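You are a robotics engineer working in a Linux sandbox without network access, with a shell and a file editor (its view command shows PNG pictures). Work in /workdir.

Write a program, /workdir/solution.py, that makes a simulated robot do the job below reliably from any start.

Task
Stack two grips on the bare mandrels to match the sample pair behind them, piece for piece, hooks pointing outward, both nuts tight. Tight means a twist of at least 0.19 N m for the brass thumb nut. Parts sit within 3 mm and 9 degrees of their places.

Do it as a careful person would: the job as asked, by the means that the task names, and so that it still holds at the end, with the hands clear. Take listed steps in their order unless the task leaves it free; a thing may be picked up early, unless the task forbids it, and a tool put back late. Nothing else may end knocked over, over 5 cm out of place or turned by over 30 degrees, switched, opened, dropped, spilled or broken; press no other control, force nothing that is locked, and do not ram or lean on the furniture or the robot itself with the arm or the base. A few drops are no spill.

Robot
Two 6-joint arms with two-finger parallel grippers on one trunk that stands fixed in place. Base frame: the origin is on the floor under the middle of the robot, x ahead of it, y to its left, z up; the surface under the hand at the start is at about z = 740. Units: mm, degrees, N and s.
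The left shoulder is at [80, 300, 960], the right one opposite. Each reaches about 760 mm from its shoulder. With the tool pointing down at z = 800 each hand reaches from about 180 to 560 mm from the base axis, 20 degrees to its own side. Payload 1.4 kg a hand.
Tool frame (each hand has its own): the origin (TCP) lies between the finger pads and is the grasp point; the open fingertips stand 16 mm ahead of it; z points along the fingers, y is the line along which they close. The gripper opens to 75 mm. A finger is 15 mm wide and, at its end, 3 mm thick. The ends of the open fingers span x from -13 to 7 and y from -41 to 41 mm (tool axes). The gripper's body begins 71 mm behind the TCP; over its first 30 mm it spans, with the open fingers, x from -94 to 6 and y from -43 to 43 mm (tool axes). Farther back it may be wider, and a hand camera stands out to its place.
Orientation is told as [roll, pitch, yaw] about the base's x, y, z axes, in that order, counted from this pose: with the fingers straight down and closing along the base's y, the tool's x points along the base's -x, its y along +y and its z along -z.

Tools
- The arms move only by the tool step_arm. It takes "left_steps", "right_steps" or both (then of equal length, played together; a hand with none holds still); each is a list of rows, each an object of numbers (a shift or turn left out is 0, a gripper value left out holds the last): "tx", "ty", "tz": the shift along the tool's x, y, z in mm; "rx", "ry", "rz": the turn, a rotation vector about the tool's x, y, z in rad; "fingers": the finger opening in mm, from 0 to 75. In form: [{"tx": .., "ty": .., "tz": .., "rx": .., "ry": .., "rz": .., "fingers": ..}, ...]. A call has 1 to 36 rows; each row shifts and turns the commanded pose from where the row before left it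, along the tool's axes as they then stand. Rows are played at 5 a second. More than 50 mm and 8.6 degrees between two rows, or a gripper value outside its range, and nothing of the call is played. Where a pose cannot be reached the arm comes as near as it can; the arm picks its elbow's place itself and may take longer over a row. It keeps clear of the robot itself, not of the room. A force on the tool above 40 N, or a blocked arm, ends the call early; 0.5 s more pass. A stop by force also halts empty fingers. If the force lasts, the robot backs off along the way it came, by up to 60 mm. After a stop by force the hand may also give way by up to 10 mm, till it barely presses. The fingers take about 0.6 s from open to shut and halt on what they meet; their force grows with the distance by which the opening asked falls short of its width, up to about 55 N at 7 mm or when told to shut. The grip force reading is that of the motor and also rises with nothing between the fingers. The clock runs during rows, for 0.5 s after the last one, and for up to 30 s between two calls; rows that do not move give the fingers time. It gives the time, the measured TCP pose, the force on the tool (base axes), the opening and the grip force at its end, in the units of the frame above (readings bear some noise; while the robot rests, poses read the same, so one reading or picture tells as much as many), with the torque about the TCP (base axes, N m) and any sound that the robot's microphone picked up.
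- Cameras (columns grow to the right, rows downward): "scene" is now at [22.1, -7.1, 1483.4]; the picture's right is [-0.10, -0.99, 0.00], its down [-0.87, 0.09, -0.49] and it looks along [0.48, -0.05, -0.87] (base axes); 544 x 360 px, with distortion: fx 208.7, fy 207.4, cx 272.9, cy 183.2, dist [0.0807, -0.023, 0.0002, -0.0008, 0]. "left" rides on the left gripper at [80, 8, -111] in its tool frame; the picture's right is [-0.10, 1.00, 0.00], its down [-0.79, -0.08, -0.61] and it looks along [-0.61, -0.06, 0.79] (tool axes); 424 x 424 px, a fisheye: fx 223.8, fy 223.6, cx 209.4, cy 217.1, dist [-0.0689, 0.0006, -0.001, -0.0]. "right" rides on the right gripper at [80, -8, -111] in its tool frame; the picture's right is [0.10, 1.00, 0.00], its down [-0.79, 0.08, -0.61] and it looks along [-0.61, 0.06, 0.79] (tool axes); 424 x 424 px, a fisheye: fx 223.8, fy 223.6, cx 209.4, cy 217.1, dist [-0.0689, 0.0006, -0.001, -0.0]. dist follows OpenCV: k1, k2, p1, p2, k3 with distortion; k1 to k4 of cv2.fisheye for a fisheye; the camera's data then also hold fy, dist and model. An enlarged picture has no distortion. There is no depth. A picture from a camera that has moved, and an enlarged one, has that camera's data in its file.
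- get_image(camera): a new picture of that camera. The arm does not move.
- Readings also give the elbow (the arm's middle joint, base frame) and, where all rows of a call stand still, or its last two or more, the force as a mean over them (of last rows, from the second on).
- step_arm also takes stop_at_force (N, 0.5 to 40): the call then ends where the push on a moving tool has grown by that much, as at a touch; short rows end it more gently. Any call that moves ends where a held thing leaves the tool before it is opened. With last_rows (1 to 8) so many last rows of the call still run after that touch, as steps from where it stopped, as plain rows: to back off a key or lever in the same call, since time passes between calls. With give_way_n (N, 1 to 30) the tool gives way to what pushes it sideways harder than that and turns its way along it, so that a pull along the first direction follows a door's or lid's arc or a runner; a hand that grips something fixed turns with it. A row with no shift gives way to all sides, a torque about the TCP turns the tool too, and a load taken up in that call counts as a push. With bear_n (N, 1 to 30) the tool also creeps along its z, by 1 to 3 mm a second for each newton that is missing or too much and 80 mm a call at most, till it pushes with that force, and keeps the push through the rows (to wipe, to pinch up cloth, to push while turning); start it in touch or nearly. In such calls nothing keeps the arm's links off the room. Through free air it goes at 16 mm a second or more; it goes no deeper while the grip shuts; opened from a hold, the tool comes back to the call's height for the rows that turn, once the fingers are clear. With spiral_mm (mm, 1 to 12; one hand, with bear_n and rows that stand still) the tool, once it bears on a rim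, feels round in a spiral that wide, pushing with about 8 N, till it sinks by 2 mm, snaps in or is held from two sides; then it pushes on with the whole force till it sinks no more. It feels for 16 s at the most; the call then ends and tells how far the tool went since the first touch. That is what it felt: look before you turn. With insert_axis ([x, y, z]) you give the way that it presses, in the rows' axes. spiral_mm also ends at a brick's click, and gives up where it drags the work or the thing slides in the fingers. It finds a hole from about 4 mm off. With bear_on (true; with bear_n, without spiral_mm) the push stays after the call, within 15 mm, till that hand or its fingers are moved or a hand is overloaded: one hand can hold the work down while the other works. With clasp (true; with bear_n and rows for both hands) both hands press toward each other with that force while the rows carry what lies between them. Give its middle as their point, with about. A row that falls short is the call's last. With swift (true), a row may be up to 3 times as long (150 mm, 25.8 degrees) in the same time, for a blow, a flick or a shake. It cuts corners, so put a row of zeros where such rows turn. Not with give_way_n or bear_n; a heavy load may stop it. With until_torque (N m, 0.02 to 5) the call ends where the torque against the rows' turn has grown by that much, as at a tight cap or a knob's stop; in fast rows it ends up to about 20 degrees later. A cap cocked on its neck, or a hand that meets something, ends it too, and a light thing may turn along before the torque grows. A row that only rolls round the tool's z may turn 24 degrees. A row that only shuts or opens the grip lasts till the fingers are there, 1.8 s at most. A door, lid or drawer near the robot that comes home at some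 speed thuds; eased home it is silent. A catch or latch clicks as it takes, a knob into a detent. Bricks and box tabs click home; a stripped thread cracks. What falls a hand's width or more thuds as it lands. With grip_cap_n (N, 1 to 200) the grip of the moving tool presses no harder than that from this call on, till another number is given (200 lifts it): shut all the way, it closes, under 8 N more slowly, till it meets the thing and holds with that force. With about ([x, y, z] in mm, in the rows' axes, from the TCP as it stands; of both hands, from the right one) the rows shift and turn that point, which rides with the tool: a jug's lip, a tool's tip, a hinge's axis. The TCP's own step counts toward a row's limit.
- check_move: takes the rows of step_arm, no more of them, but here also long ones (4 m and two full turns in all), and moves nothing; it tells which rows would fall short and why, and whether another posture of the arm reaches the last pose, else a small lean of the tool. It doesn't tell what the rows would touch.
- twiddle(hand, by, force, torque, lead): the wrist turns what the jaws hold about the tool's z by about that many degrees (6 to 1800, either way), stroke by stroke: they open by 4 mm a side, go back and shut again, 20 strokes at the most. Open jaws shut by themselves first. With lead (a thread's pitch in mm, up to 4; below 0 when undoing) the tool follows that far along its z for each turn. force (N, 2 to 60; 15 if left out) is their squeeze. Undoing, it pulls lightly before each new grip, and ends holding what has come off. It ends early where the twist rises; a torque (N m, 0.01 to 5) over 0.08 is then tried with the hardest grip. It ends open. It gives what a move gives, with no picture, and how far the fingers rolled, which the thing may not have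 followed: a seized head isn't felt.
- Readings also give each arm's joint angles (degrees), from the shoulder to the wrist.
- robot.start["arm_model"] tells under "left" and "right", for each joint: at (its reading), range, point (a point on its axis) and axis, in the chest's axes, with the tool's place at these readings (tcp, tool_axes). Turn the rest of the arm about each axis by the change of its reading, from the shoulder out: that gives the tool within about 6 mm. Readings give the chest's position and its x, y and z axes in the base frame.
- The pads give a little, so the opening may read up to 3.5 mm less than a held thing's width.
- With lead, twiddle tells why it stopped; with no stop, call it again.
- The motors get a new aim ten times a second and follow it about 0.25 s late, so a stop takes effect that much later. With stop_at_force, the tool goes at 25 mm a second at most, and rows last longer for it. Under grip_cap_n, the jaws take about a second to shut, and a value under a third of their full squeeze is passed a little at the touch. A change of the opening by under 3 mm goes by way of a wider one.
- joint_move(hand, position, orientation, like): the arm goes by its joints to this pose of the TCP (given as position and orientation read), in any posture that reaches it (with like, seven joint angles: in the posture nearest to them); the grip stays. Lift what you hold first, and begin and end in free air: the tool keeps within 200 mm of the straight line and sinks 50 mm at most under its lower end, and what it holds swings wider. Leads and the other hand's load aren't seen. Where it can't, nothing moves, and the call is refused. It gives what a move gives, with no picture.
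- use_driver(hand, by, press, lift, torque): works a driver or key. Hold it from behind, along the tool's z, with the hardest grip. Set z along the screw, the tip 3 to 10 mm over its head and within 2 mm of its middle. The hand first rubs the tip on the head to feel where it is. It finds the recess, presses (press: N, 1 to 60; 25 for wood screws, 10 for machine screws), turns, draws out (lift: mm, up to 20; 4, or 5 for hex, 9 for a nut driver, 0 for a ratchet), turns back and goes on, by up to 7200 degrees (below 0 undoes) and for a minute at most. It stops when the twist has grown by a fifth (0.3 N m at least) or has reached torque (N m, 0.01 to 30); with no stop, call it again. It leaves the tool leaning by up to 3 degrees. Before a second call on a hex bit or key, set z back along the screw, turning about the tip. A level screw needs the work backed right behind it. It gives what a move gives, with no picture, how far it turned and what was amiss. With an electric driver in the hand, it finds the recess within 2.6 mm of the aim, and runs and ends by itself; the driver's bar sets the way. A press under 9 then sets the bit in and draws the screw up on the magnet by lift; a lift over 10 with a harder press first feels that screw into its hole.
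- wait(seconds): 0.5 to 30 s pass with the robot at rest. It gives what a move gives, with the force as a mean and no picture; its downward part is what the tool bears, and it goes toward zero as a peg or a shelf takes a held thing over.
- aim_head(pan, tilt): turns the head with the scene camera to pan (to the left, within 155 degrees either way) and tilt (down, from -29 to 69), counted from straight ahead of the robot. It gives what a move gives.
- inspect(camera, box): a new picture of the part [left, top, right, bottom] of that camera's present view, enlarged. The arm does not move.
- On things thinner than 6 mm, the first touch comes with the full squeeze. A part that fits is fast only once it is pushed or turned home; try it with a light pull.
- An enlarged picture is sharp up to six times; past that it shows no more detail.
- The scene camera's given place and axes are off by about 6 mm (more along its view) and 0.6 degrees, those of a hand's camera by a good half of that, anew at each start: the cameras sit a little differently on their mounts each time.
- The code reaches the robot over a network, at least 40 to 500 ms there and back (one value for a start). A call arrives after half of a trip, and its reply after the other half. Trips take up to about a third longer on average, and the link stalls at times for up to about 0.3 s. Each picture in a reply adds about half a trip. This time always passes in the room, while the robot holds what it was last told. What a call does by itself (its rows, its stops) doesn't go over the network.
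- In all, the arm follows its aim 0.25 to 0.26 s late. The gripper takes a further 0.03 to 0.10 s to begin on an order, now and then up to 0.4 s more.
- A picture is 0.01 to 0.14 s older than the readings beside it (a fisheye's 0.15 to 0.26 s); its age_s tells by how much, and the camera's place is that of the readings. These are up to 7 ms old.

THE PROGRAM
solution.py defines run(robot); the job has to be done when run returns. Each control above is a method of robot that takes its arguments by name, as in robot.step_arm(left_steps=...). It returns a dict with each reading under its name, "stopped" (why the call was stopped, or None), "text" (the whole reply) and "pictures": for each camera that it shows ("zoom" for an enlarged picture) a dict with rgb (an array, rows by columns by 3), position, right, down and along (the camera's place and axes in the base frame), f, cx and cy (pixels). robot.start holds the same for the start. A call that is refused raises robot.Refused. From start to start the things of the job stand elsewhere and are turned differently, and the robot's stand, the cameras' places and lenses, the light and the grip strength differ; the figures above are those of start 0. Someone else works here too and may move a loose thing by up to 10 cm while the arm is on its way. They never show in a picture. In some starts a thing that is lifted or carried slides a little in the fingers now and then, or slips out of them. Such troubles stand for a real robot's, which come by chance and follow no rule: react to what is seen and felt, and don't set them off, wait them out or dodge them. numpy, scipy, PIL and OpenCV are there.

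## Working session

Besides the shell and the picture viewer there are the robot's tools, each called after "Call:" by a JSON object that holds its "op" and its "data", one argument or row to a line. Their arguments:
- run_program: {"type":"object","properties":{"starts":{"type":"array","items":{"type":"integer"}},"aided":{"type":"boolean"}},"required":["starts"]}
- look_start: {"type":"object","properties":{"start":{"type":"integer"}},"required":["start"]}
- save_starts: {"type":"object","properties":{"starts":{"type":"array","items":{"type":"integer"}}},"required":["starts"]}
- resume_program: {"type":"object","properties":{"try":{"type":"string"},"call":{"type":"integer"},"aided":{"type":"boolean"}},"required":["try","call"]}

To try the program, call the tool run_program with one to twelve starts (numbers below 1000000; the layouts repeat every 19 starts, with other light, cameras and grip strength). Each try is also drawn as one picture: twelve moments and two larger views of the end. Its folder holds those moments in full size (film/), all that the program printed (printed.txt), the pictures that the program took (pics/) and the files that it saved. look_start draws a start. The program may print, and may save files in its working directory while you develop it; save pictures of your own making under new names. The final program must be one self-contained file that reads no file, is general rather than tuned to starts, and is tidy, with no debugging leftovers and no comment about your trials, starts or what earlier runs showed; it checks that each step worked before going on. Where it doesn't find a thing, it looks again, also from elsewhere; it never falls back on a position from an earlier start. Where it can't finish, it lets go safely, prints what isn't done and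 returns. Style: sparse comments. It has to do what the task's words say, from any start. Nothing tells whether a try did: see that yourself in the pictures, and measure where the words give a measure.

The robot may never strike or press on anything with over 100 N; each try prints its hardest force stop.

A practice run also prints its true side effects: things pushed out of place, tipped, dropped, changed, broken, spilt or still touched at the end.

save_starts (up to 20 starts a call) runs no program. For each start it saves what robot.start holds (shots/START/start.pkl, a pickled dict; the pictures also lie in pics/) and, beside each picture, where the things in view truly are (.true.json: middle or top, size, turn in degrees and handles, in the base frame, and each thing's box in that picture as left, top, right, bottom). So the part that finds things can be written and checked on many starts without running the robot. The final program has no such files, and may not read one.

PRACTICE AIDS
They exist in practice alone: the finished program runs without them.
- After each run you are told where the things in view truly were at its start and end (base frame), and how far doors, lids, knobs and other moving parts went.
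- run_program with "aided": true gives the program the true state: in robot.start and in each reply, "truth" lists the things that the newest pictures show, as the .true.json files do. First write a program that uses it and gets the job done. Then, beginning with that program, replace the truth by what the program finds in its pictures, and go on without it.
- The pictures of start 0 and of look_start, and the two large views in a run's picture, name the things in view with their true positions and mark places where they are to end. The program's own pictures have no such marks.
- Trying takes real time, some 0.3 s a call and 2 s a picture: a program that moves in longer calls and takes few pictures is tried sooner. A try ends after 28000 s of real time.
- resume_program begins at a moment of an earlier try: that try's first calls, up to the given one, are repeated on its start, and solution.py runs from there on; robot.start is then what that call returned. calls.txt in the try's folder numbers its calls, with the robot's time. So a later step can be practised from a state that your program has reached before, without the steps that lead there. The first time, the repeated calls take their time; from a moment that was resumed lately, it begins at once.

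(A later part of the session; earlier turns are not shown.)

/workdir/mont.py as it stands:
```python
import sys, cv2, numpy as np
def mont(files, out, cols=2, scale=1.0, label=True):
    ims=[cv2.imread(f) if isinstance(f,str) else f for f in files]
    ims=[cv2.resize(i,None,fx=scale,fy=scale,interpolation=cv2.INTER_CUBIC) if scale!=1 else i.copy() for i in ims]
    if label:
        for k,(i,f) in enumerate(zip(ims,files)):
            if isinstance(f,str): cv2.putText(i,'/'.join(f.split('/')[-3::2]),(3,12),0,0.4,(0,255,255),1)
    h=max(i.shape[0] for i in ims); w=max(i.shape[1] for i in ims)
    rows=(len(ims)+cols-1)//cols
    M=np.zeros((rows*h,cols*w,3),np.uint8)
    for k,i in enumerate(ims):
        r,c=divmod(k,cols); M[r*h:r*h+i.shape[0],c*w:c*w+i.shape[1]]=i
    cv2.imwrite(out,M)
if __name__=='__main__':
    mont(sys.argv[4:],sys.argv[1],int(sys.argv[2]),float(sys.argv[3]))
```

```bash
cd /workdir && cat src/a_geom.py src/b_cam.py src/c_shape.py
```

```text
import math

import cv2
import numpy as np
from scipy import ndimage, optimize, spatial
from scipy.spatial.transform import Rotation

SIDES = {"left": 1.0, "right": -1.0}
UP = np.array([0.0, 0.0, 1.0])
DOWN_TOOL = np.diag([-1.0, 1.0, -1.0])


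# ---------------------------------------------------------------- geometry

def rot(axis, deg):
    c, s = math.cos(math.radians(deg)), math.sin(math.radians(deg))
    if axis == "x":
        return np.array([[1, 0, 0], [0, c, -s], [0, s, c]])
    if axis == "y":
        return np.array([[c, 0, s], [0, 1, 0], [-s, 0, c]])
    return np.array([[c, -s, 0], [s, c, 0], [0, 0, 1]])


def expm(v):
    return cv2.Rodrigues(np.asarray(v, float).reshape(3, 1))[0]


def logm(R):
    return Rotation.from_matrix(R).as_rotvec()


def pose(R=None, p=(0, 0, 0)):
    T = np.eye(4)
    if R is not None:
        T[:3, :3] = R
    T[:3, 3] = p
    return T


def squared(R):
    u, _, vt = np.linalg.svd(R)
    return u @ vt


def inv(T):
    return pose(T[:3, :3].T, -T[:3, :3].T @ T[:3, 3])


def apply(T, pts):
    return np.asarray(pts, float) @ T[:3, :3].T + T[:3, 3]


def shifted(T, d):
    return pose(T[:3, :3], T[:3, 3] + d)


def unit(v):
    v = np.asarray(v, float)
    return v / (np.linalg.norm(v, axis=-1, keepdims=True) + 1e-12)


def wrap(a, period=360.0):
    return (a + period / 2) % period - period / 2


def angle_between(Ra, Rb):
    return math.degrees(np.linalg.norm(logm(Ra.T @ Rb)))


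def yaw_of(T):
    return math.degrees(math.atan2(T[1, 0], T[0, 0]))


def tilt_of(T):
    return math.degrees(math.acos(np.clip(T[2, 2], -1, 1)))


def tool_axes(heading, lean=0.0):
    """Fingers down, then leant by `lean` toward `heading`; they close across the heading."""
    return rot("z", heading) @ rot("y", -lean) @ DOWN_TOOL


# -------------------------------------------------------------- kinematics

UPPER, FORE, WRIST = 264.0, math.hypot(60.0, 245.0), 74.0
FORE_BEND = math.degrees(math.atan2(60.0, 245.0))
HAND = np.array([44.0, 0.0, 166.3])
Q_LOW = np.array([-148.0, -88.0, 2.0, -88.0, 2.0, -118.0])
Q_HIGH = np.array([173.0, 118.0, 175.0, 88.0, 178.0, 118.0])


def chain(side, q):
    """Tool pose, and a point and the axis of each of the six joints."""
    s = -SIDES[side]
    p0 = np.array([60.0, -300.0 * s, 960.0])
    R = rot("z", s * q[0])
    across = R[:, 1]
    p1 = p0 + 20.0 * R[:, 0]
    R = R @ rot("y", q[1])
    p2 = p1 + UPPER * R[:, 2]
    R = R @ rot("y", q[2])
    p3 = p2 + R @ [-60.0, 0.0, 245.0]
    R = R @ rot("y", q[3])
    p4 = p3 + WRIST * R[:, 2]
    a4 = s * R[:, 0]
    R = R @ rot("x", s * (q[4] - 90.0)) @ rot("z", s * q[5])
    return (pose(R, p4 + R @ HAND), np.array([p0, p1, p2, p3, p4, p4]),
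            np.array([s * UP, across, across, across, a4, s * R[:, 2]]))


def joints_for(side, T):
    """Joint angles for a tool pose, elbow up, and the arm's spare length in mm."""
    s = -SIDES[side]
    R = T[:3, :3]
    w = T[:3, 3] - R @ HAND - [60.0, -300.0 * s, 960.0]
    turn = math.degrees(math.atan2(w[1], w[0]))
    L = rot("z", -turn) @ R
    swing = -math.degrees(math.asin(max(-1.0, min(1.0, L[1, 2]))))
    pitch = math.degrees(math.atan2(L[0, 2], L[2, 2])) % 360.0
    roll = math.degrees(math.atan2(L[1, 0], L[1, 1]))
    r = math.hypot(w[0], w[1]) - 20.0 - WRIST * math.sin(math.radians(pitch))
    h = w[2] - WRIST * math.cos(math.radians(pitch))
    d = math.hypot(r, h)
    bend = math.acos(max(-1.0, min(1.0, (d * d - UPPER ** 2 - FORE ** 2) / (2 * UPPER * FORE))))
    lift = math.degrees(math.atan2(r, h) - math.atan2(FORE * math.sin(bend), UPPER + FORE * math.cos(bend)))
    elbow = math.degrees(bend) + FORE_BEND
    return np.array([s * turn, lift, elbow, pitch - lift - elbow, 90.0 + s * swing, s * roll]), UPPER + FORE - d


def reach_margin(side, T):
    """Distance to the nearest limit, in degrees of a joint or mm of stretch."""
    q, spare = joints_for(side, T)
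    return min(spare, (q - Q_LOW).min(), (Q_HIGH - q).min())


# ----------------------------------------------------------------- cameras

class Lens:
    def __init__(self, pic):
        self.fx, self.fy = pic["f"], pic.get("fy", pic["f"])
        self.cx, self.cy = pic["cx"], pic["cy"]
        self.model, self.k = pic.get("model"), pic.get("dist")
        self.h, self.w = pic["rgb"].shape[:2]

    def project(self, d):
        """Pixels of points given in the camera's own frame."""
        d = np.asarray(d, float)
        k = self.k
        if self.model == "fisheye":
            r = np.hypot(d[..., 0], d[..., 1]) + 1e-9
            t = np.arctan2(r, d[..., 2])
            g = t * (1 + k[0] * t ** 2 + k[1] * t ** 4 + k[2] * t ** 6 + k[3] * t ** 8) / r
            x, y = d[..., 0] * g, d[..., 1] * g
        else:
            z = np.maximum(d[..., 2], 1e-3)
            x, y = d[..., 0] / z, d[..., 1] / z
            if self.model == "radial":
                r2 = np.minimum(x * x + y * y, 3.0)
                g = 1 + k[0] * r2 + k[1] * r2 ** 2 + k[4] * r2 ** 3
                x, y = (x * g + 2 * k[2] * x * y + k[3] * (r2 + 2 * x * x),
                        y * g + 2 * k[3] * x * y + k[2] * (r2 + 2 * y * y))
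        return np.stack([self.cx + self.fx * x, self.cy + self.fy * y], -1)

    def holds(self, uv, border=0.0):
        return ((uv[..., 0] >= border) & (uv[..., 0] <= self.w - 1 - border)
                & (uv[..., 1] >= border) & (uv[..., 1] <= self.h - 1 - border))


def camera_pose(pic):
    return pose(squared(np.array([pic["right"], pic["down"], pic["along"]]).T), pic["position"])


# ------------------------------------------------------------------ shapes

def oval(z, back, front, half, power=2.35, n=40):
    u = (np.arange(n) + 0.5) * 2 * np.pi / n
    x, y = (np.sign(v) * np.abs(v) ** (2 / power) for v in (np.cos(u), np.sin(u)))
    return np.c_[(front + back) / 2 + x * (front - back) / 2, y * half, np.full(n, float(z))]


def oblong(z, a, b):
    return np.array([[a, b, z], [-a, b, z], [-a, -b, z], [a, -b, z]], float)


def along_edges(A, B, gap):
    """Points about `gap` apart on the segments A-B, their directions and their shares of length."""
    if not len(A):
        return np.zeros((0, 3)), np.zeros((0, 3)), np.zeros(0)
    length = np.linalg.norm(B - A, axis=1)
    n = np.maximum(1, np.round(length / gap)).astype(int)
    i = np.repeat(np.arange(len(A)), n)
    t = (np.arange(n.sum()) - np.repeat(np.cumsum(n) - n, n) + 0.5) / n[i]
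    return A[i] + (B - A)[i] * t[:, None], unit(B - A)[i], length[i] / n[i] / gap


def hull_planes(points):
    planes = spatial.ConvexHull(np.reshape(points, (-1, 3))).equations
    return np.unique(planes.round(3), axis=0)


def hidden_by(planes, P, eye, grow=0.0):
    """Whether a convex body, grown by `grow`, lies between the points and the eye."""
    at = P @ planes[:, :3].T + planes[:, 3] - grow
    slope = (eye - P) @ planes[:, :3].T
    t = -at / np.where(np.abs(slope) < 1e-9, 1e-9, slope)
    enter = np.maximum(np.where(slope < 0, t, 0.0).max(1), 0.0)
    return enter < np.minimum(np.where(slope >= 0, t, 1.0).min(1), 1.0)


class Solid:
    """A body lofted through rings of points, with sharp rims and flat markings on its ends."""

    def __init__(self, rings, marks=(), rims=True, gap=2.0, cuts=(), floor=True):
        self.V = V = np.array(rings, float)
        self.next = np.roll(V, -1, 1)
        self.normal = np.cross(self.next[:-1] - V[1:], self.next[1:] - V[:-1])
        self.middle = (V[:-1] + V[1:] + self.next[:-1] + self.next[1:]) / 4
        self.marks, self.rims, self.gap, self.floor = marks, rims, gap, floor
        bounds = [0, *cuts, len(V) - 1]
        self.pieces = [V[a:b + 1].reshape(-1, 3) for a, b in zip(bounds, bounds[1:])]
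        self.hulls = [hull_planes(p) for p in self.pieces]
        self.points = V.reshape(-1, 3)

    def hides(self, P, eye, grow=0.0):
        return np.any([hidden_by(h, P, eye, grow) for h in self.hulls], axis=0)

    def edges(self, eye):
        V = self.V
        side = np.einsum("kjd,kjd->kj", self.normal, eye - self.middle) > 0
        below, above = eye[2] < V[0, 0, 2], eye[2] > V[-1, 0, 2]
        n = V.shape[1]
        facing = np.vstack([np.full(n, below), side, np.full(n, above)])
        level = facing[:-1] != facing[1:]
        if self.rims:
            level[0] |= below
            level[-1] |= above
        level[0] &= self.floor
        upright = side != np.roll(side, 1, 1)
        A, B = [V[level], V[:-1][upright]], [self.next[level], V[1:][upright]]
        P, D, W = along_edges(np.vstack(A), np.vstack(B), self.gap)
        if len(self.hulls) > 1:
            keep = ~self.hides(P, eye, -0.8)
            P, D, W = P[keep], D[keep], W[keep]
        for mark in self.marks:
            if above if mark[0, 2] > V[0, 0, 2] else below:
                p, d, w = along_edges(mark, np.roll(mark, -1, 0), self.gap / 2)
                P, D, W = np.vstack([P, p]), np.vstack([D, d]), np.r_[W, w]
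        return P, D, W


class Outline:
    """A flat polygon, seen from above."""

    def __init__(self, corners, gap=3.0):
        self.found = along_edges(corners, np.roll(corners, -1, 0), gap)
        self.points = corners

    def edges(self, eye):
        return self.found

    def hides(self, P, eye, grow=0.0):
        return np.zeros(len(P), bool)


class Group:
    """Placed bodies that hide each other; `screens` only hide."""

    def __init__(self, members, screens=(), grow=1.0):
        self.members, self.screens, self.grow = list(members), list(screens), grow
        self.points = np.vstack([apply(T, b.points) for b, T in self.members])

    def hides(self, P, eye, grow=0.0):
        return np.any([b.hides(apply(inv(T), P), apply(inv(T), eye), grow) for b, T in self.members], axis=0)

    def edges(self, eye):
        parts = []
        for k, (body, T) in enumerate(self.members):
            P, D, W = body.edges(apply(inv(T), eye))
            parts.append((apply(T, P), D @ T[:3, :3].T, W, np.full(len(P), k)))
        P, D, W, owner = (np.concatenate(a) for a in zip(*parts))
        keep = np.ones(len(P), bool)
        for k, (body, T) in enumerate(self.members + self.screens):
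            ask = keep & (owner != k)
            grow = -0.3 if k < len(self.members) else self.grow
            keep[ask] = ~body.hides(apply(inv(T), P[ask]), apply(inv(T), eye), grow)
        return P[keep], D[keep], W[keep]


def slotted(levels, **options):
    height = levels[-1][0]
    return Solid([oval(*level) for level in levels], [oblong(0, 6.5, 3.5), oblong(height, 6.5, 3.5)], **options)


def barrel(height, swell):
    t = np.linspace(0, 1, 7 if swell else 2)
    return slotted([(height * a, -18 - g, 18 + g, 14 + g) for a, g in zip(t, swell * np.sin(np.pi * t))])


def disc(z, radius, n=24):
    return oval(z, -radius, radius, radius, 2.0, n)


# A part's origin is the middle of its slot on the underside; x runs along the slot, toward the hook.
SHAPES = {
    "ring": barrel(8, 0),
    "ferrule": barrel(16, 0),
    "short block": barrel(28, 1),
    "long block": barrel(40, 2),
    "pommel": slotted([(0, -18, 18, 14), (6, -18, 19, 14), (12, -18, 24, 14.5), (18, -18, 36, 15), (24, -18, 43, 15),
                       (29, -17.5, 40, 14.5), (32, -16, 30, 13)], rims=False, cuts=(2,)),
    "nut": Solid([disc(z, r, 40) for z, r in ((0, 10.8), (1.2, 12.1), (10.8, 12.1), (12, 10.8))],
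                 [disc(0, 3.2, 16), disc(12, 3.2, 16)], gap=1.5),
}
```

```bash
cd /workdir && cat src/d_fit.py src/e_scene.py src/f_arm.py
```

```text
# ----------------------------------------------------- fitting shapes to edges

EDGE = 0.045    # slope of relative brightness per pixel that counts as half an edge


class View:
    """A picture and the pose of its camera in the frame in which things are fitted."""

    def __init__(self, pic, C=None):
        self.lens = Lens(pic)
        self.C = camera_pose(pic) if C is None else C
        self.rgb = pic["rgb"].astype(np.float32)
        self.smooth = cv2.GaussianBlur(self.rgb, (0, 0), 0.8)
        self.maps = {}

    def pixels(self, P):
        return self.lens.project(apply(inv(self.C), P))

    def on_plane(self, uv, z):
        uv = np.asarray(uv, float)
        ray = np.stack([(uv[..., 0] - self.lens.cx) / self.lens.fx, (uv[..., 1] - self.lens.cy) / self.lens.fy,
                        np.ones(uv.shape[:-1])], -1) @ self.C[:3, :3].T
        return self.C[:3, 3] + ray * ((z - self.C[2, 3]) / ray[..., 2:])

    def scale(self, p):
        """Pixels per mm at a point."""
        return self.lens.fx / max(apply(inv(self.C), p)[2], 1.0)

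    def sample(self, uv, image=None):
        m = np.asarray(uv, np.float32).reshape(len(uv), -1, 2)
        out = cv2.remap(self.smooth if image is None else image, m[..., 0], m[..., 1], cv2.INTER_LINEAR,
                        borderMode=cv2.BORDER_REPLICATE)
        return out.reshape(*np.shape(uv)[:-1], -1)

    def outline(self, body, T, border=3.0):
        """The body's edge points, their pixels, normals in the picture and weights."""
        P, D, W = body.edges(apply(inv(T), self.C[:3, 3]))
        X = inv(self.C) @ T
        d = apply(X, P)
        uv = self.lens.project(d)
        tangent = self.lens.project(apply(X, P + 0.1 * D)) - uv
        length = np.linalg.norm(tangent, axis=1)
        W = W * np.minimum(1.0, length * np.linalg.norm(d, axis=1) / (0.1 * self.lens.fx))
        keep = self.lens.holds(uv, border) & (d[:, 2] > 5)
        return P[keep], uv[keep], unit(tangent[keep][:, ::-1] * [1, -1]), W[keep]

    def edge_maps(self, step):
        """Edge strength for twelve directions, on a grid of `step` pixels."""
        if step not in self.maps:
            img = cv2.GaussianBlur(self.rgb, (0, 0), max(0.7, 0.5 * step))
            level = cv2.blur(img.mean(2), (2 * step + 3,) * 2) + 25.0
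            gx, gy = (cv2.Sobel(img, cv2.CV_32F, *o, scale=0.125 * step ** 0.6) for o in ((1, 0), (0, 1)))
            xx, xy, yy = (((a * b).mean(2) / level ** 2)[::step, ::step] for a, b in ((gx, gx), (gx, gy), (gy, gy)))
            maps = []
            for a in np.arange(12) * np.pi / 12:
                c, s = math.cos(a), math.sin(a)
                across = np.maximum(c * c * xx + 2 * c * s * xy + s * s * yy, 0)
                r = np.sqrt(across) * (across / (xx + yy + 1e-9)) ** 3
                maps.append(cv2.GaussianBlur((r / (r + EDGE)).astype(np.float32), (0, 0), 0.7))
            self.maps[step] = np.array(maps)
        return self.maps[step]

    def slide(self, body, T, reach, step):
        """Edge support of the outline for every shift of it by up to `reach` pixels."""
        maps = self.edge_maps(step)
        _, uv, normal, W = self.outline(body, T, -reach)
        n = int(reach / step) + 1
        total = np.zeros((2 * n + 1, 2 * n + 1), np.float32)
        bins = np.round(np.arctan2(normal[:, 1], normal[:, 0]) / (np.pi / 12)).astype(int) % 12
        for (u, v), k, w in zip(np.round(uv / step).astype(int), bins, W.astype(np.float32)):
            patch = maps[k, max(v - n, 0):max(v + n + 1, 0), max(u - n, 0):max(u + n + 1, 0)]
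            top, left = max(n - v, 0), max(n - u, 0)
            total[top:top + patch.shape[0], left:left + patch.shape[1]] += w * patch
        return total / (W.sum() + 1e-6), n

    def edge_offsets(self, uv, normal, width):
        """Offset along each normal of the likeliest edge, and that edge's strength."""
        n = int(2.5 * width) + 3
        s = np.arange(-n, n + 1.0)
        side = normal[:, ::-1] * [1, -1]
        grid = uv[:, None, None] + s[:, None, None] * normal[:, None, None] \
            + np.array([-2.0, 0.0, 2.0])[:, None] * side[:, None, None]
        colour = self.sample(grid).mean(2)
        slope = np.sqrt(((colour[:, 2:] - colour[:, :-2]) ** 2).mean(2)) / 2
        level = ndimage.uniform_filter1d(colour.mean(2), 7, axis=1)[:, 2:-2] + 25.0
        mid = slope[:, 1:-1]
        strength = mid / level / (mid / level + EDGE)
        peak = (mid >= slope[:, :-2]) & (mid > slope[:, 2:])
        merit = peak * strength ** 1.5 * np.exp(-0.5 * (s[2:-2] / width) ** 2)
        i, k = np.arange(len(uv)), merit.argmax(1)
        a, b, c = slope[i, k], slope[i, k + 1], slope[i, k + 2]
        fine = np.clip(0.5 * (a - c) / np.minimum(a - 2 * b + c, -1e-6), -0.5, 0.5)
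        return s[2:-2][k] + fine, strength[i, k] * peak[i, k]


def moved(T, x):
    """T after a shift x[:3] (mm) and a turn x[3:] (degrees) in its own axes."""
    return T @ pose(expm(np.radians(x[3:])), x[:3])


def offset(A, B):
    D = inv(A) @ B
    return np.r_[D[:3, 3], np.degrees(logm(D[:3, :3]))]


class Fit:
    def __init__(self, T, score, info):
        self.T, self.score, self.info = T, score, info


def refine(views, body, T, sigma, widths=(5, 3, 2, 1.3, 1), anchor=None):
    """Pull a body's pose onto the pictures' edges; `sigma` says how far it may stray from `anchor`."""
    anchor = T if anchor is None else anchor
    prior = np.diag(1.0 / np.asarray(sigma, float) ** 2)
    score, info = 0.0, np.zeros((6, 6))
    for width in widths:
        rows = []
        for view in views:
            P, uv, normal, W = view.outline(body, T)
            if len(P) < 4:
                continue
            gap, strength = view.edge_offsets(uv, normal, width)
            J = np.stack([((view.pixels(apply(moved(T, 0.01 * e), P)) - uv) * normal).sum(1) / 0.01
                          for e in np.eye(6)], 1)
            rows.append((J, gap, strength, W))
        if not rows:
            return Fit(T, 0.0, info)
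        J, gap, strength, W = (np.concatenate(a) for a in zip(*rows))
        x, away = np.zeros(6), offset(anchor, T)
        for tolerance in (width, 0.7 * width, 0.5 * width + 0.1):
            miss = gap - J @ x
            w = W * strength ** 2 / (1 + (miss / tolerance) ** 2) ** 2 / (0.5 + 0.5 * width) ** 2
            info = J.T @ (J * w[:, None])
            x = np.linalg.solve(info + prior, J.T @ (w * gap) - prior @ away)
        T = moved(T, x)
        score = (W * strength * np.exp(-0.5 * ((gap - J @ x) / 0.9) ** 2)).sum() / W.sum()
    return Fit(T, score, info)


def search(view, body, poses, reach, step, keep=3, on_level=False):
    """The best few of the given poses, each shifted across the picture by up to `reach` pixels."""
    found = []
    for T in poses:
        total, n = view.slide(body, T, reach, step)
        peaks = np.argwhere(total >= cv2.dilate(total, np.ones((5, 5), np.uint8)))
        for v, u in peaks[np.argsort(-total[tuple(peaks.T)])[:2]]:
            found.append((total[v, u], T, step * np.array([u - n, v - n], float)))
    found.sort(key=lambda f: -f[0])
    out = []
    for _, T, shift in found[:keep]:
        p = apply(T, body.points.mean(0))
        ray = unit(p - view.C[:3, 3])
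        axes = np.eye(3)[:2] if on_level else np.linalg.svd(ray[None])[2][1:]
        J = (view.pixels(p + axes) - view.pixels(p)).T
        out.append(shifted(T, np.linalg.solve(J, shift) @ axes))
    return out


# ------------------------------------------------------------------ the bench

TABLE_Z = 740.0
PLATE_H = 16.0
MANDREL_Y = 60.0
TIP_Z, THREAD_Z = 144.0, 124.0
LABEL_X = -35.0

# A plate's origin is midway between its mandrels on its top; x points away from the robot.
LABEL = Outline(oblong(0, 11, 55) + [LABEL_X, 0, 0])
PLATE = Solid([oblong(z, 42, 114.5) + [-8.5, 0, 0] for z in (-PLATE_H, 0)], gap=12.0)
BAR = Solid([oblong(0, 3, 6), oblong(THREAD_Z - 7, 3, 6), oblong(THREAD_Z, 2.4, 3)], rims=False, gap=3.0)
THREAD = Solid([disc(THREAD_Z, 3), disc(TIP_Z - 1, 3), disc(TIP_Z, 2)], rims=False, gap=1.0, floor=False)
BOLT = Solid([disc(z, 6.5, 6) for z in (0, 4)], gap=3.0)


def at(x=0.0, y=0.0, z=0.0, yaw=0.0):
    return pose(rot("z", yaw), (x, y, z))


def fixture_members():
    members = [(LABEL, at()), (PLATE, at())]
    for s in (1, -1):
        members += [(BAR, at(y=s * MANDREL_Y)), (THREAD, at(y=s * MANDREL_Y)), (BOLT, at(y=s * 100, yaw=30))]
    return members


def plan_view(view, z, xs, ys):
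    X = np.stack([*np.meshgrid(xs, ys, indexing="ij"), np.full((len(xs), len(ys)), z)], -1)
    uv = view.pixels(X)
    return view.sample(uv, view.rgb), view.lens.holds(uv)


def find_labels(view):
    """Rough poses of the two labelled plates, the nearer one first, from a whole scene picture."""
    res = 3.0
    xs, ys = np.arange(250, 950, res), np.arange(-700, 700, res)
    plan, seen = plan_view(view, TABLE_Z + PLATE_H, xs, ys)
    pale = np.log(plan[..., 1:].mean(2) + 10).astype(np.float32)
    u, v = np.meshgrid(np.arange(-12, 13) * res, np.arange(-26, 27) * res, indexing="ij")
    yaws, maps = np.arange(-30, 31, 5), []
    for yaw in yaws:
        a, b = (np.stack([u, v], -1) @ rot("z", yaw)[:2, :2]).transpose(2, 0, 1)

        def mean(mask):
            return cv2.filter2D(pale, -1, (mask / mask.sum()).astype(np.float32))

        inner = [mean((np.abs(a) < 9) & (np.abs(b - c) < 17)) for c in (-36, 0, 36)]
        outer = [mean((np.abs(a - c) < 4) & (np.abs(b) < w)) for c, w in ((-19, 50), (19, 30))]
        outer += [mean((np.abs(a) < 9) & (np.abs(b - c) < 6)) for c in (-67, 67)]
        maps.append(np.mean(inner, 0) + np.min(inner, 0) - 2 * np.max(outer, 0))
    best = np.max(maps, 0) * cv2.erode(seen.astype(np.uint8), np.ones((25, 53), np.uint8))
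    peaks = np.argwhere((best >= cv2.dilate(best, np.ones((25, 25), np.uint8))) & (best > 0.12))
    found = [(best[i, j], at(xs[i], ys[j], TABLE_Z + PLATE_H, yaws[np.argmax([m[i, j] for m in maps])])
              @ at(x=-LABEL_X)) for i, j in peaks]
    pairs = [(min(a[0], b[0]), a[1], b[1]) for a in found for b in found
             if 120 < (inv(a[1]) @ b[1])[0, 3] < 420 and abs((inv(a[1]) @ b[1])[1, 3]) < 150]
    return max(pairs, key=lambda p: p[0])[1:] if pairs else None


# -------------------------------------------------------------------- the arms

OPEN = 75.0
# Sections of a finger: z, front and back x, inner face, outer face at the front and at the back.
FINGER = [(-32, 6.3, -48.3, 2.25, 17.2, 12.0), (-8, 6.0, -25.8, 0.5, 7.6, 5.0),
          (14.5, 7.4, -6.3, -0.1, 2.7, 0.7), (16, 5.6, -2.6, -0.05, 2.0, 2.0)]


def finger(sign):
    rings = np.array([[[f, o, z], [b, ob, z], [b, i, z], [f, i, z]] for z, f, b, i, o, ob in FINGER])
    return Solid(rings if sign > 0 else (rings * [1, -1, 1])[:, ::-1], rims=False, gap=1.0, floor=False)


FINGERS = {1: finger(1), -1: finger(-1)}
PALM = Solid([oblong(z, 55, 60) + [-39, 0, 0] for z in (-101, -62)])


def fingers_at(T, opening):
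    return [(body, T @ at(y=sign * opening / 2)) for sign, body in FINGERS.items()]


def read_pose(reply, side):
    roll, pitch, yaw = reply[side + "_orientation"]
    return pose(rot("z", yaw) @ rot("y", pitch) @ rot("x", roll) @ DOWN_TOOL, reply[side + "_position"])


def between(A, B, step, turn=6.0):
    """Poses on the straight way from A to B, without A."""
    n = max(1, math.ceil(np.linalg.norm(B[:3, 3] - A[:3, 3]) / step),
            math.ceil(angle_between(A[:3, :3], B[:3, :3]) / turn))
    w = logm(A[:3, :3].T @ B[:3, :3])
    return [pose(A[:3, :3] @ expm(w * k / n), A[:3, 3] + (B[:3, 3] - A[:3, 3]) * k / n) for k in range(1, n + 1)]


class Slack:
    """Kalman estimate of how the hand's true pose differs from the motors' reading.

    The state holds errors of the arm's foot, of the joints and of the tool, and a remainder that
    only holds near the posture in which it was last seen."""

    SIGMA = np.array([7, 7, 3, .7, .7, .4] + [1.5] * 6 + [1, 1, 1, .4, .4, .4] + [.8, .8, .8, .2, .2, .2])

    def __init__(self, side):
        self.side, self.foot = side, at(60, 300 * SIDES[side], 960)
        self.x, self.P, self.q = np.zeros(24), np.diag(self.SIGMA ** 2), np.zeros(6)

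    def fade(self, q):
        return np.r_[np.ones(18), np.full(6, math.exp(-np.linalg.norm(q - self.q) / 60))]

    def model(self, q, x):
        return moved(self.foot, x[:6]) @ inv(self.foot) @ moved(chain(self.side, q + x[6:12])[0], x[12:18] + x[18:])

    def true(self, T):
        q = joints_for(self.side, T)[0]
        return self.model(q, self.x * self.fade(q)) @ inv(chain(self.side, q)[0]) @ T

    def reading(self, T):
        X = T
        for _ in range(3):
            X = X @ inv(self.true(X)) @ T
        return pose(squared(X[:3, :3]), X[:3, 3])

    def predict(self, read, seen):
        """The state at this posture, and where a thing seen from the tool lies, with its derivative."""
        q = joints_for(self.side, read)[0]
        fade = self.fade(q)
        x, P = self.x * fade, self.P * np.outer(fade, fade) + np.diag(self.SIGMA ** 2 * (1 - fade ** 2))
        T = self.model(q, x) @ seen
        H = np.stack([offset(T, self.model(q, x + 0.01 * e) @ seen) / 0.01 for e in np.eye(24)], 1)
        return q, x, P, T, H

    def spread(self, read, seen):
        _, _, P, _, H = self.predict(read, seen)
        return np.sqrt(np.diag(H @ P @ H.T))

    def learn(self, read, seen, known, noise):
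        self.q, x, P, T, H = self.predict(read, seen)
        gain = P @ H.T @ np.linalg.inv(H @ P @ H.T + noise)
        self.x, self.P = x + gain @ offset(T, known), P - gain @ H @ P


class Arm:
    def __init__(self, robot, side):
        self.robot, self.side, self.slack = robot, side, Slack(side)
        self.take(robot.start)
        self.aim = self.read
        self.opening = OPEN
        start = robot.start["pictures"][side]
        self.lens, self.given_mount = Lens(start), inv(self.read) @ camera_pose(start)
        self.mount_fix = np.eye(4)

    def take(self, reply):
        self.read = read_pose(reply, self.side)
        self.width = reply[self.side + "_grip_width"]
        self.force = np.array(reply[self.side + "_wrist_force"])
        self.torque = np.array(reply[self.side + "_wrist_torque"])
        return reply

    @property
    def T(self):
        return self.slack.true(self.read)

    def margin(self, T):
        return reach_margin(self.side, self.slack.reading(T))

    def play(self, aims, **options):
        """Send the commanded pose through `aims`; tell why the call ended early, if it did."""
        for k in range(0, len(aims), 36):
            rows = []
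            for T in aims[k:k + 36]:
                D, self.aim = inv(self.aim) @ T, T
                values = [*D[:3, 3], *logm(D[:3, :3]), self.opening]
                rows.append(dict(zip(("tx", "ty", "tz", "rx", "ry", "rz", "fingers"), map(float, values))))
            reply = self.take(self.robot.step_arm(**{self.side + "_steps": rows}, **options))
            if reply["stopped"]:
                self.aim = self.read
                return reply["stopped"]
        return None

    def follow(self, path, **options):
        aims, last = [], self.aim
        for T in path:
            aims += between(last, self.slack.reading(T), 45.0, 8.0)
            last = aims[-1]
        return self.play(aims, **options)

    def glide(self, T, step=15.0, **options):
        return self.play(between(self.aim, self.slack.reading(T), step), **options)

    def correct(self, T, step=6.0, **options):
        """Move the command by what the hand lacks to be at T."""
        want = self.slack.reading(T)
        aim = pose(squared(want[:3, :3] @ self.read[:3, :3].T @ self.aim[:3, :3]),
                   self.aim[:3, 3] + want[:3, 3] - self.read[:3, 3])
        return self.play(between(self.aim, aim, step), **options)

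    def settle(self, T, tolerance, tries=5):
        """Work the hand against the joints' friction till it is within `tolerance` (x, y, z) of T."""
        for _ in range(tries):
            if np.all(np.abs(T[:3, 3] - self.T[:3, 3]) <= tolerance) and angle_between(T[:3, :3], self.T[:3, :3]) < 1:
                return True
            self.correct(T)
        return False

    def jump(self, T):
        aim = self.slack.reading(T)
        angles = Rotation.from_matrix(aim[:3, :3] @ DOWN_TOOL).as_euler("xyz", degrees=True)
        self.take(self.robot.joint_move(hand=self.side, position=aim[:3, 3].tolist(), orientation=angles.tolist()))
        self.aim = aim

    def set_fingers(self, opening, rows=1, **options):
        self.opening = opening
        return self.play([self.aim] * rows, **options)

    def place(self, view):
        view.C = self.T @ view.mount
        return view

    def view_of(self, pic):
        view = View(pic)
        view.mount = self.mount_fix @ inv(self.read) @ view.C
        return self.place(view)

    def wide(self):
        return self.view_of(self.robot.get_image(camera=self.side)["pictures"][self.side])

    def zoom(self, point, radius):
        d = apply(inv(self.T @ self.mount_fix @ self.given_mount), point)
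        half = int(np.clip(self.lens.fx * math.atan2(radius, np.linalg.norm(d)), 30, 150))
        u, v = np.clip(self.lens.project(d), half, [self.lens.w - half, self.lens.h - half]).astype(int).tolist()
        reply = self.robot.inspect(camera=self.side, box=[u - half, v - half, u + half, v + half])
        return self.view_of(reply["pictures"]["zoom"])

    def screens(self):
        return fingers_at(self.T, self.width) + [(PALM, self.T)]

    def learn(self, fit, known, sigma, views=()):
        """Use a fitted thing whose pose is known to within `sigma`; give back its pose thereafter."""
        seen = inv(self.T) @ fit.T
        noise = np.linalg.inv(fit.info / 9 + 1e-6 * np.eye(6)) + np.diag(np.square(sigma))
        self.slack.learn(self.read, seen, known, noise)
        for view in views:
            self.place(view)
        return self.T @ seen

    def find_fingers(self):
        """Learn where the camera truly sits from a picture of the open fingers."""
        view = self.zoom(apply(self.T, [0, 0, 3]), 58)
        body, T = Group(fingers_at(np.eye(4), OPEN)), self.T
        ray = unit(T[:3, 3] - view.C[:3, 3])
        fits = [refine([view], body, search(view, body, [shifted(T, d * ray)], 40, 1, 1)[0],
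                       [4, 4, 4, .3, .3, .3], (3, 3, 2, 1.5, 1), T) for d in range(-15, 16, 3)]
        best = max(fits, key=lambda f: f.score)
        if best.score > 0.4:
            self.mount_fix = inv(best.T) @ T @ self.mount_fix
        return best.score > 0.4
```

```bash
cd /workdir && cat src/x_log.py src/x_lib.py src/x_three.py dev.py
```

```text
import pickle, time, os
np.set_printoptions(precision=1,suppress=True,linewidth=200)
LOG=[]
def bgr(a): return np.ascontiguousarray(a[:,:,::-1])
def draw(view,items,scale=1,gamma=1):
    im=bgr((255*(view.rgb/255)**gamma).astype(np.uint8)); im=cv2.resize(im,None,fx=scale,fy=scale,interpolation=cv2.INTER_CUBIC)
    for it in items:
        col=it[2] if len(it)>2 else (0,255,0)
        for u in view.outline(it[0],it[1])[1]:
            x,y=np.round((u+.5)*scale-.5).astype(int); im[y:y+1+(scale>1),x:x+1+(scale>1)]=col
    return im
NS=[0]
def snap(tag,view,items):
    NS[0]+=1; im=draw(view,items,gamma=.7); cv2.putText(im,'%d %s'%(NS[0],tag),(3,14),0,.45,(0,255,255),1); cv2.imwrite('d%03d.jpg'%NS[0],im,[cv2.IMWRITE_JPEG_QUALITY,90])
def shape_of(name):
    return 'nut' if 'nut' in name else 'pommel' if 'pommel' in name else 'ferrule' if 'ferrule' in name else 'long block' if 'dark grip' in name else 'short block' if 'pale grip' in name else 'ring'
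def true_pose(t,hook=12.5):
    T=pose(rot('z',t['yaw']),t['centre'])
    return T@pose(None,[-hook if 'pommel' in t['name'] else 0,0,-t['size'][2]/2])
_take=Arm.take
def take(self,reply):
    self.reply=reply; return _take(self,reply)
Arm.take=take
def show(A,tag='',T=None):
    e=A.read[:3,3]-A.aim[:3,3]
    print('%-10s t %.1f'%(tag,A.reply['t']),'T',A.T[:3,3],'lag',e,np.degrees(logm(A.read[:3,:3]@A.aim[:3,:3].T)),'' if T is None else 'err %s'%(A.T[:3,3]-T[:3,3]),'F',A.force,'M',np.round(A.torque*100),'w',A.width,A.reply[A.side+'_gripper_force'],A.reply['stopped'] or '',A.reply.get('sound',''))
def park(A):
    s=SIDES[A.side]; a=s*100
    A.jump(pose(tool_axes(a,10),(60+320*math.cos(math.radians(a)),s*300+320*math.sin(math.radians(a)),980)))
def sight_fixture(A,F,screens=(),tip=None,tag='fix'):
    w=A.wide(); views=[w]
    if tip is not None: views.append(tip)
    sc=[(b,inv(F)@T) for b,T in list(screens)+A.screens()]
    body=Group(fixture_members(),sc,2.0)
    sp=A.slack.spread(A.read,inv(A.T)@F)
    if sp[:3].max()>4:
        c=search(w,body,[F@at(yaw=a) for a in (-4,-2,0,2,4)],30,2,3)
        f=max((refine([w],body,T,[15,15,15,4,4,4],widths=(6,5,4,3,2,1)) for T in c),key=lambda f:f.score)
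        T=f.T
    else: T=refine([w],body,F,[4,4,4,1,1,1],widths=(4,3,2,1.5,1)).T
    f=refine(views,body,T,[4,4,4,1,1,1],widths=(4,3,2,1.5,1,1))
    for v in views: snap(tag,v,[(body,f.T)])
    print(tag,'score %.2f'%f.score,'off',offset(F,f.T),'spread',sp,'sd',np.sqrt(np.diag(np.linalg.inv(f.info/9+1e-6*np.eye(6)))).round(2).tolist())
    A.learn(f,F,[.1,.1,.1,.03,.03,.03],views)
    return f
def grasp_pose(P,heading,lean,low):
    R=tool_axes(heading,lean); h=np.array([math.cos(math.radians(heading)),math.sin(math.radians(heading)),0])
    tips=np.array([[6.5,0,16],[-4,0,16]])@R.T
    mid=np.array([4,0,16])@R.T
    p=P[:3,3]+[0,0,low-tips[:,2].min()]-h*(mid@h)
    return pose(R,p)
def see_part(A,kind,P,tag,sig=(5,5,3,1,1,8),reach=40):
    v=A.zoom(apply(P,[0,0,8]),42)
    body=Group([(SHAPES[kind],np.eye(4))],[(b,inv(P)@T) for b,T in A.screens()])
    c=search(v,body,[P],reach,2,2) if reach else [P]
    f=max((refine([v],body,T,sig,anchor=P) for T in c),key=lambda f:f.score)
    snap(tag,v,[(body,f.T)]); print(tag,'score %.2f'%f.score,'off',offset(P,f.T))
    return f,v
def level(T): return at(T[0,3],T[1,3],TABLE_Z,yaw_of(T))
def pick(A,kind,P,heading,lean,low,cap):
    G=grasp_pose(P,heading,lean,low)
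    A.opening=50
    A.glide(shifted(A.T,[0,0,max(0,930-A.T[2,3])]),30)
    A.glide(shifted(G,[0,0,930-G[2,3]]),40); A.glide(shifted(G,[0,0,35]),30); show(A,'pre')
    rel=wrap(heading-yaw_of(P))
    for up in (10,0):
        f,v=see_part(A,kind,P,'table')
        P=level(A.learn(f,level(f.T),[100,100,.2,.1,.1,100]))
        if kind!='nut': heading=yaw_of(P)+rel
        G=grasp_pose(P,heading,lean,low); X=shifted(G,[0,0,up])
        A.correct(X); show(A,'down',X)
        for k in range(3):
            if np.abs(A.T[:3,3]-X[:3,3]).max()<.7: break
            A.correct(X); show(A,'corr',X)
    A.set_fingers(0,grip_cap_n=cap); show(A,'shut',G)
    want=inv(A.T)@P
    A.correct(shifted(G,[0,0,35]),10); show(A,'lift')
    f,v=see_part(A,kind,A.T@want,'held',(2,2,2,4,4,4),20)
    return inv(A.T)@f.T
def hover(A,kind,H,F,y,yaw):
    goal=lambda dz,H: F@at(0,y,TIP_Z+dz,yaw)@inv(H)
    A.glide(shifted(A.T,[0,0,945-A.T[2,3]]),30); A.glide(goal(30,H),30)
    for dz in (16,4):
        X=goal(dz,H); A.correct(X); show(A,'hov',X)
        for k in range(4):
            if np.all(np.abs(A.T[:3,3]-X[:3,3])<[.4,.7,1.5]): break
            A.correct(X); show(A,'corr',X)
        f,v=see_part(A,kind,A.T@H,'held',(2,2,2,4,4,4),0); H=inv(A.T)@f.T
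        if kind=='nut': H=inv(A.T)@f.T
        sight_fixture(A,F,[(SHAPES[kind],f.T)],v)
        print('part in mandrel frame',offset(F@at(0,y,TIP_Z,yaw),A.T@H))
    X=goal(3,H)
    for k in range(4):
        if np.all(np.abs(A.T[:3,3]-X[:3,3])<[.4,.7,1.5]): break
        A.correct(X); show(A,'corr',X)
    return H,goal
def setup(robot):
    L,R=Arm(robot,'left'),Arm(robot,'right')
    for A in (L,R):
        print('fingers',A.find_fingers(),offset(np.eye(4),A.mount_fix)); park(A)
    robot.aim_head(pan=0,tilt=58)
    r=robot.get_image(camera='scene'); v=View(r['pictures']['scene']); F,S=find_labels(v)
    def zoom(X,f):
        c=v.pixels(np.array(X,float)); w=272*v.lens.fx/f; hh=179*v.lens.fx/f
        c=np.clip(c,[w,hh],[544-w,360-hh])
        return View(robot.inspect(camera='scene',box=[int(c[0]-w),int(c[1]-hh),int(c[0]+w),int(c[1]+hh)])['pictures']['zoom'])
    z=zoom(apply(F,[-10,0,60]),1300); b=Group(fixture_members())
    T=search(z,b,[at(*F[:3,3],yaw=a) for a in (-4,-2,0,2,4)],16,2,1,True)[0]
    f=refine([z],b,T,[10,10,10,.7,.7,3]); F=at(f.T[0,3],f.T[1,3],756,yaw_of(f.T)); print('F',F[:3,3],yaw_of(F))
    return L,R,F,r['truth'],zoom
def resume(robot,side,fn):
    LOG,F,x,P,q,fix,H,aim=pickle.load(open(fn,'rb'))
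    st=robot.start; 
    if side not in st.get('pictures',{}):
        st=dict(robot.wait(seconds=.5)); st['pictures']=robot.get_image(camera=side)['pictures']; robot.start=st
    A=Arm(robot,side); A.slack.x,A.slack.P,A.slack.q,A.mount_fix,A.aim=x,P,q,fix,aim
    return A,F,H
def turn(A,c,deg,dz=0,step=6,**kw):
    n=int(math.ceil(abs(deg)/step)); T0=A.slack.true(A.aim)
    path=[pose(None,c+[0,0,dz*k/n])@at(yaw=deg*k/n)@pose(None,-c)@T0 for k in range(1,n+1)]
    return A.play([A.slack.reading(T) for T in path],**kw)
def run(robot):
    A,F,H=resume(robot,'right','/workdir/runs/011_start0/state.pkl'); F=shifted(F,[0,0,1])
    c=apply(F,[0,-60,134])
    def G(hd,z,lean=25):
        R=tool_axes(hd,lean); return pose(R,c+[0,0,z]-R@[0,0,16])
    A.jump(shifted(G(80,0),[0,0,40])); A.opening=40
    nut=pose(None,c)
    def look(tag):
        nonlocal nut
        v=A.zoom(c,38); body=Group([(SHAPES['nut'],np.eye(4))],[(b,inv(nut)@T) for b,T in A.screens()])
        f=max((refine([v],body,T,[3,3,3,1,1,.1],anchor=nut) for T in search(v,body,[nut],40,2,2)),key=lambda f:f.score)
        snap(tag,v,[(body,f.T)]); LOG.append((tag,v.rgb.astype(np.uint8),v.lens,v.C,f.T,A.T,A.width))
        print(tag,'%.2f'%f.score,offset(pose(None,c),f.T),[(t['centre'],t['yaw']) for t in robot.get_image(camera='scene')['truth'] if 'nut' in t['name']] if tag!='x' else '')
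        return f,v
    f,v=look('x'); sight_fixture(A,F,[(SHAPES['nut'],f.T)],v)
    A.glide(G(80,5)); A.settle(G(80,5),[.7,.7,2]); look('pre'); zz=5
    for s in range(22):
        A.set_fingers(0,grip_cap_n=20); show(A,'shut')
        turn(A,c,-120); show(A,'cw'); hard=A.torque[2]>.25
        A.set_fingers(36); A.follow([G(h,zz) for h in np.arange(-40,81,7.5)]); A.settle(G(80,zz),[1,1,2],2)
        if s%3==2 or hard: f,v=look('s%d'%s); zz=5+f.T[2,3]-c[2]
        if hard: break
    pickle.dump((0,F,A.slack.x,A.slack.P,A.slack.q,A.mount_fix,H,A.aim),open('state.pkl','wb'))
    A.glide(shifted(A.T,[0,0,40]))
    P=at(308,-294,740,115); P=shifted(P,[4.5,-7,0])
    A.opening=50
    for lean in (0,20,40,-20,10,30):
        X=grasp_pose(P,0,lean,0)
        A.glide(shifted(X,[0,0,170]),30) if lean==0 else None
        A.glide(shifted(X,[0,0,25]),20)
        f,v=see_part(A,'ring',P,'t'); P=level(A.learn(f,level(f.T),[100,100,.2,.1,.1,100]))
        X=grasp_pose(P,0,lean,0)
        A.glide(shifted(X,[0,0,8])); A.glide(shifted(X,[0,0,-5]),2); show(A,'touch%d'%lean,X)
        f,v=see_part(A,'ring',P,'t',reach=10); LOG.append(('ring',v.rgb.astype(np.uint8),v.lens,v.C,f.T,A.T,A.width))
        P2=A.learn(f,level(f.T),[100,100,.1,.1,.1,100]); show(A,'   now',X)
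        print('   tips in ring frame',apply(inv(f.T)@A.T,[[6.5,25,16],[6.5,-25,16],[-4,25,16],[-4,-25,16]])[:,2])
        A.glide(shifted(X,[0,0,25]),20)
    for l in LOG: l[2].__class__=Lens
    pickle.dump([(a,b,vars(c),d,e,f,g) for a,b,c,d,e,f,g in LOG],open('log.pkl','wb'))
import glob, json, sys, pickle
for f in sorted(glob.glob('/workdir/src/[a-w]_*.py')): exec(compile(open(f).read(),f,'exec'))
exec(open('/workdir/src/x_base.py').read())
from mont import mont
np.set_printoptions(precision=2,suppress=True,linewidth=200)
def loadpic(fn):
    p=json.load(open(fn.replace('.png','.json'))); p['rgb']=cv2.imread(fn)[:,:,::-1].copy(); return p
def bgr(a): return np.ascontiguousarray(a[:,:,::-1])
def rectify(pic,C,O,ex,ey,w,h,res):
    u,v=np.meshgrid((np.arange(int(w/res))+.5)*res-w/2,(np.arange(int(h/res))+.5)*res-h/2)
    X=np.asarray(O,float)+u[...,None]*np.asarray(ex,float)+v[...,None]*np.asarray(ey,float)
    uv=Lens(pic).project(apply(inv(C),X)).astype(np.float32)
    return bgr(cv2.remap(pic['rgb'],uv[...,0],uv[...,1],cv2.INTER_CUBIC))
def grid(im,res,step):
    h,w=im.shape[:2]; o=im.copy()
    for k in range(-40,41):
        x=int(round(w/2+k*step/res)); y=int(round(h/2+k*step/res))
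        cv2.line(o,(x,0),(x,h),(255,255,0) if k else (0,0,255),1); cv2.line(o,(0,y),(w,y),(255,255,0) if k else (0,0,255),1)
    return cv2.addWeighted(im,.75,o,.25,0)
def draw(view,items,scale=1,gamma=1):
    im=bgr((255*(view.rgb/255)**gamma).astype(np.uint8)); im=cv2.resize(im,None,fx=scale,fy=scale,interpolation=cv2.INTER_CUBIC)
    for it in items:
        col=it[2] if len(it)>2 else (0,255,0)
        for u in view.outline(it[0],it[1])[1]:
            x,y=np.round((u+.5)*scale-.5).astype(int); im[y:y+1+(scale>1),x:x+1+(scale>1)]=col
    return im
def shape_of(name):
    return 'nut' if 'nut' in name else 'pommel' if 'pommel' in name else 'ferrule' if 'ferrule' in name else 'long block' if 'dark grip' in name else 'short block' if 'pale grip' in name else 'ring'
def true_pose(t,hook=12.5):
    T=pose(rot('z',t['yaw']),t['centre'])
    return T@pose(None,[-hook if 'pommel' in t['name'] else 0,0,-t['size'][2]/2])
def fit_params(build,par,sig,obs,psig,iters=6,widths=(3,2,1.5,1.2,1,1),verbose=True):
    """build(par,k)->body ; obs = list of [views,T]; joint fit of shape parameters and poses"""
    names=list(par); x0=np.array([par[n] for n in names],float); x=x0.copy(); sg=np.array([sig.get(n,1.) for n in names]); anchors=[o[1] for o in obs]
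    for it in range(iters):
        H=np.diag(1/sg**2); g=-(x-x0)/sg**2; wd=widths[min(it,len(widths)-1)]; sc=[]
        for k,o in enumerate(obs):
            b=build(dict(zip(names,x)),k); f=refine(o[0],b,o[1],psig,widths=(wd,wd),anchor=anchors[k]); o[1]=T=f.T; sc.append(f.score)
            bs=[build(dict(zip(names,x+0.05*e)),k) for e in np.eye(len(x))]
            Js=[];Jp=[];G=[];Ws=[]
            for v in o[0]:
                P,uv,n,W=v.outline(b,T); gap,st=v.edge_offsets(uv,n,wd)
                Jp.append(np.stack([((v.pixels(apply(moved(T,.01*e),P))-uv)*n).sum(1)/.01 for e in np.eye(6)],1))
                cols=[]
                for b2 in bs:
                    P2,u2,n2,_=v.outline(b2,T); d,i=spatial.cKDTree(P2).query(P)
                    cols.append(np.where((d<.6)&(abs((n2[i]*n).sum(1))>.995),((u2[i]-uv)*n).sum(1)/.05,0).clip(-40,40))
                Js.append(np.stack(cols,1)); G.append(gap); Ws.append(W*st**2/(1+(gap/wd)**2)**2)
            Js,Jp,G,Ws=map(np.concatenate,(Js,Jp,G,Ws)); pr=np.diag(1/np.array(psig,float)**2)
            A=Jp.T@(Jp*Ws[:,None])+pr; B=Jp.T@(Js*Ws[:,None]); gp=Jp.T@(Ws*G)-pr@offset(anchors[k],T)
            H+=Js.T@(Js*Ws[:,None])-B.T@np.linalg.solve(A,B); g+=Js.T@(Ws*G)-B.T@np.linalg.solve(A,gp)
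        x=x+np.linalg.solve(H,g)
    if verbose: print(' '.join('%s=%.2f(%.2f)'%a for a in zip(names,x,np.sqrt(np.diag(np.linalg.inv(H))))),'score %.3f'%np.mean(sc))
    return dict(zip(names,x))
```

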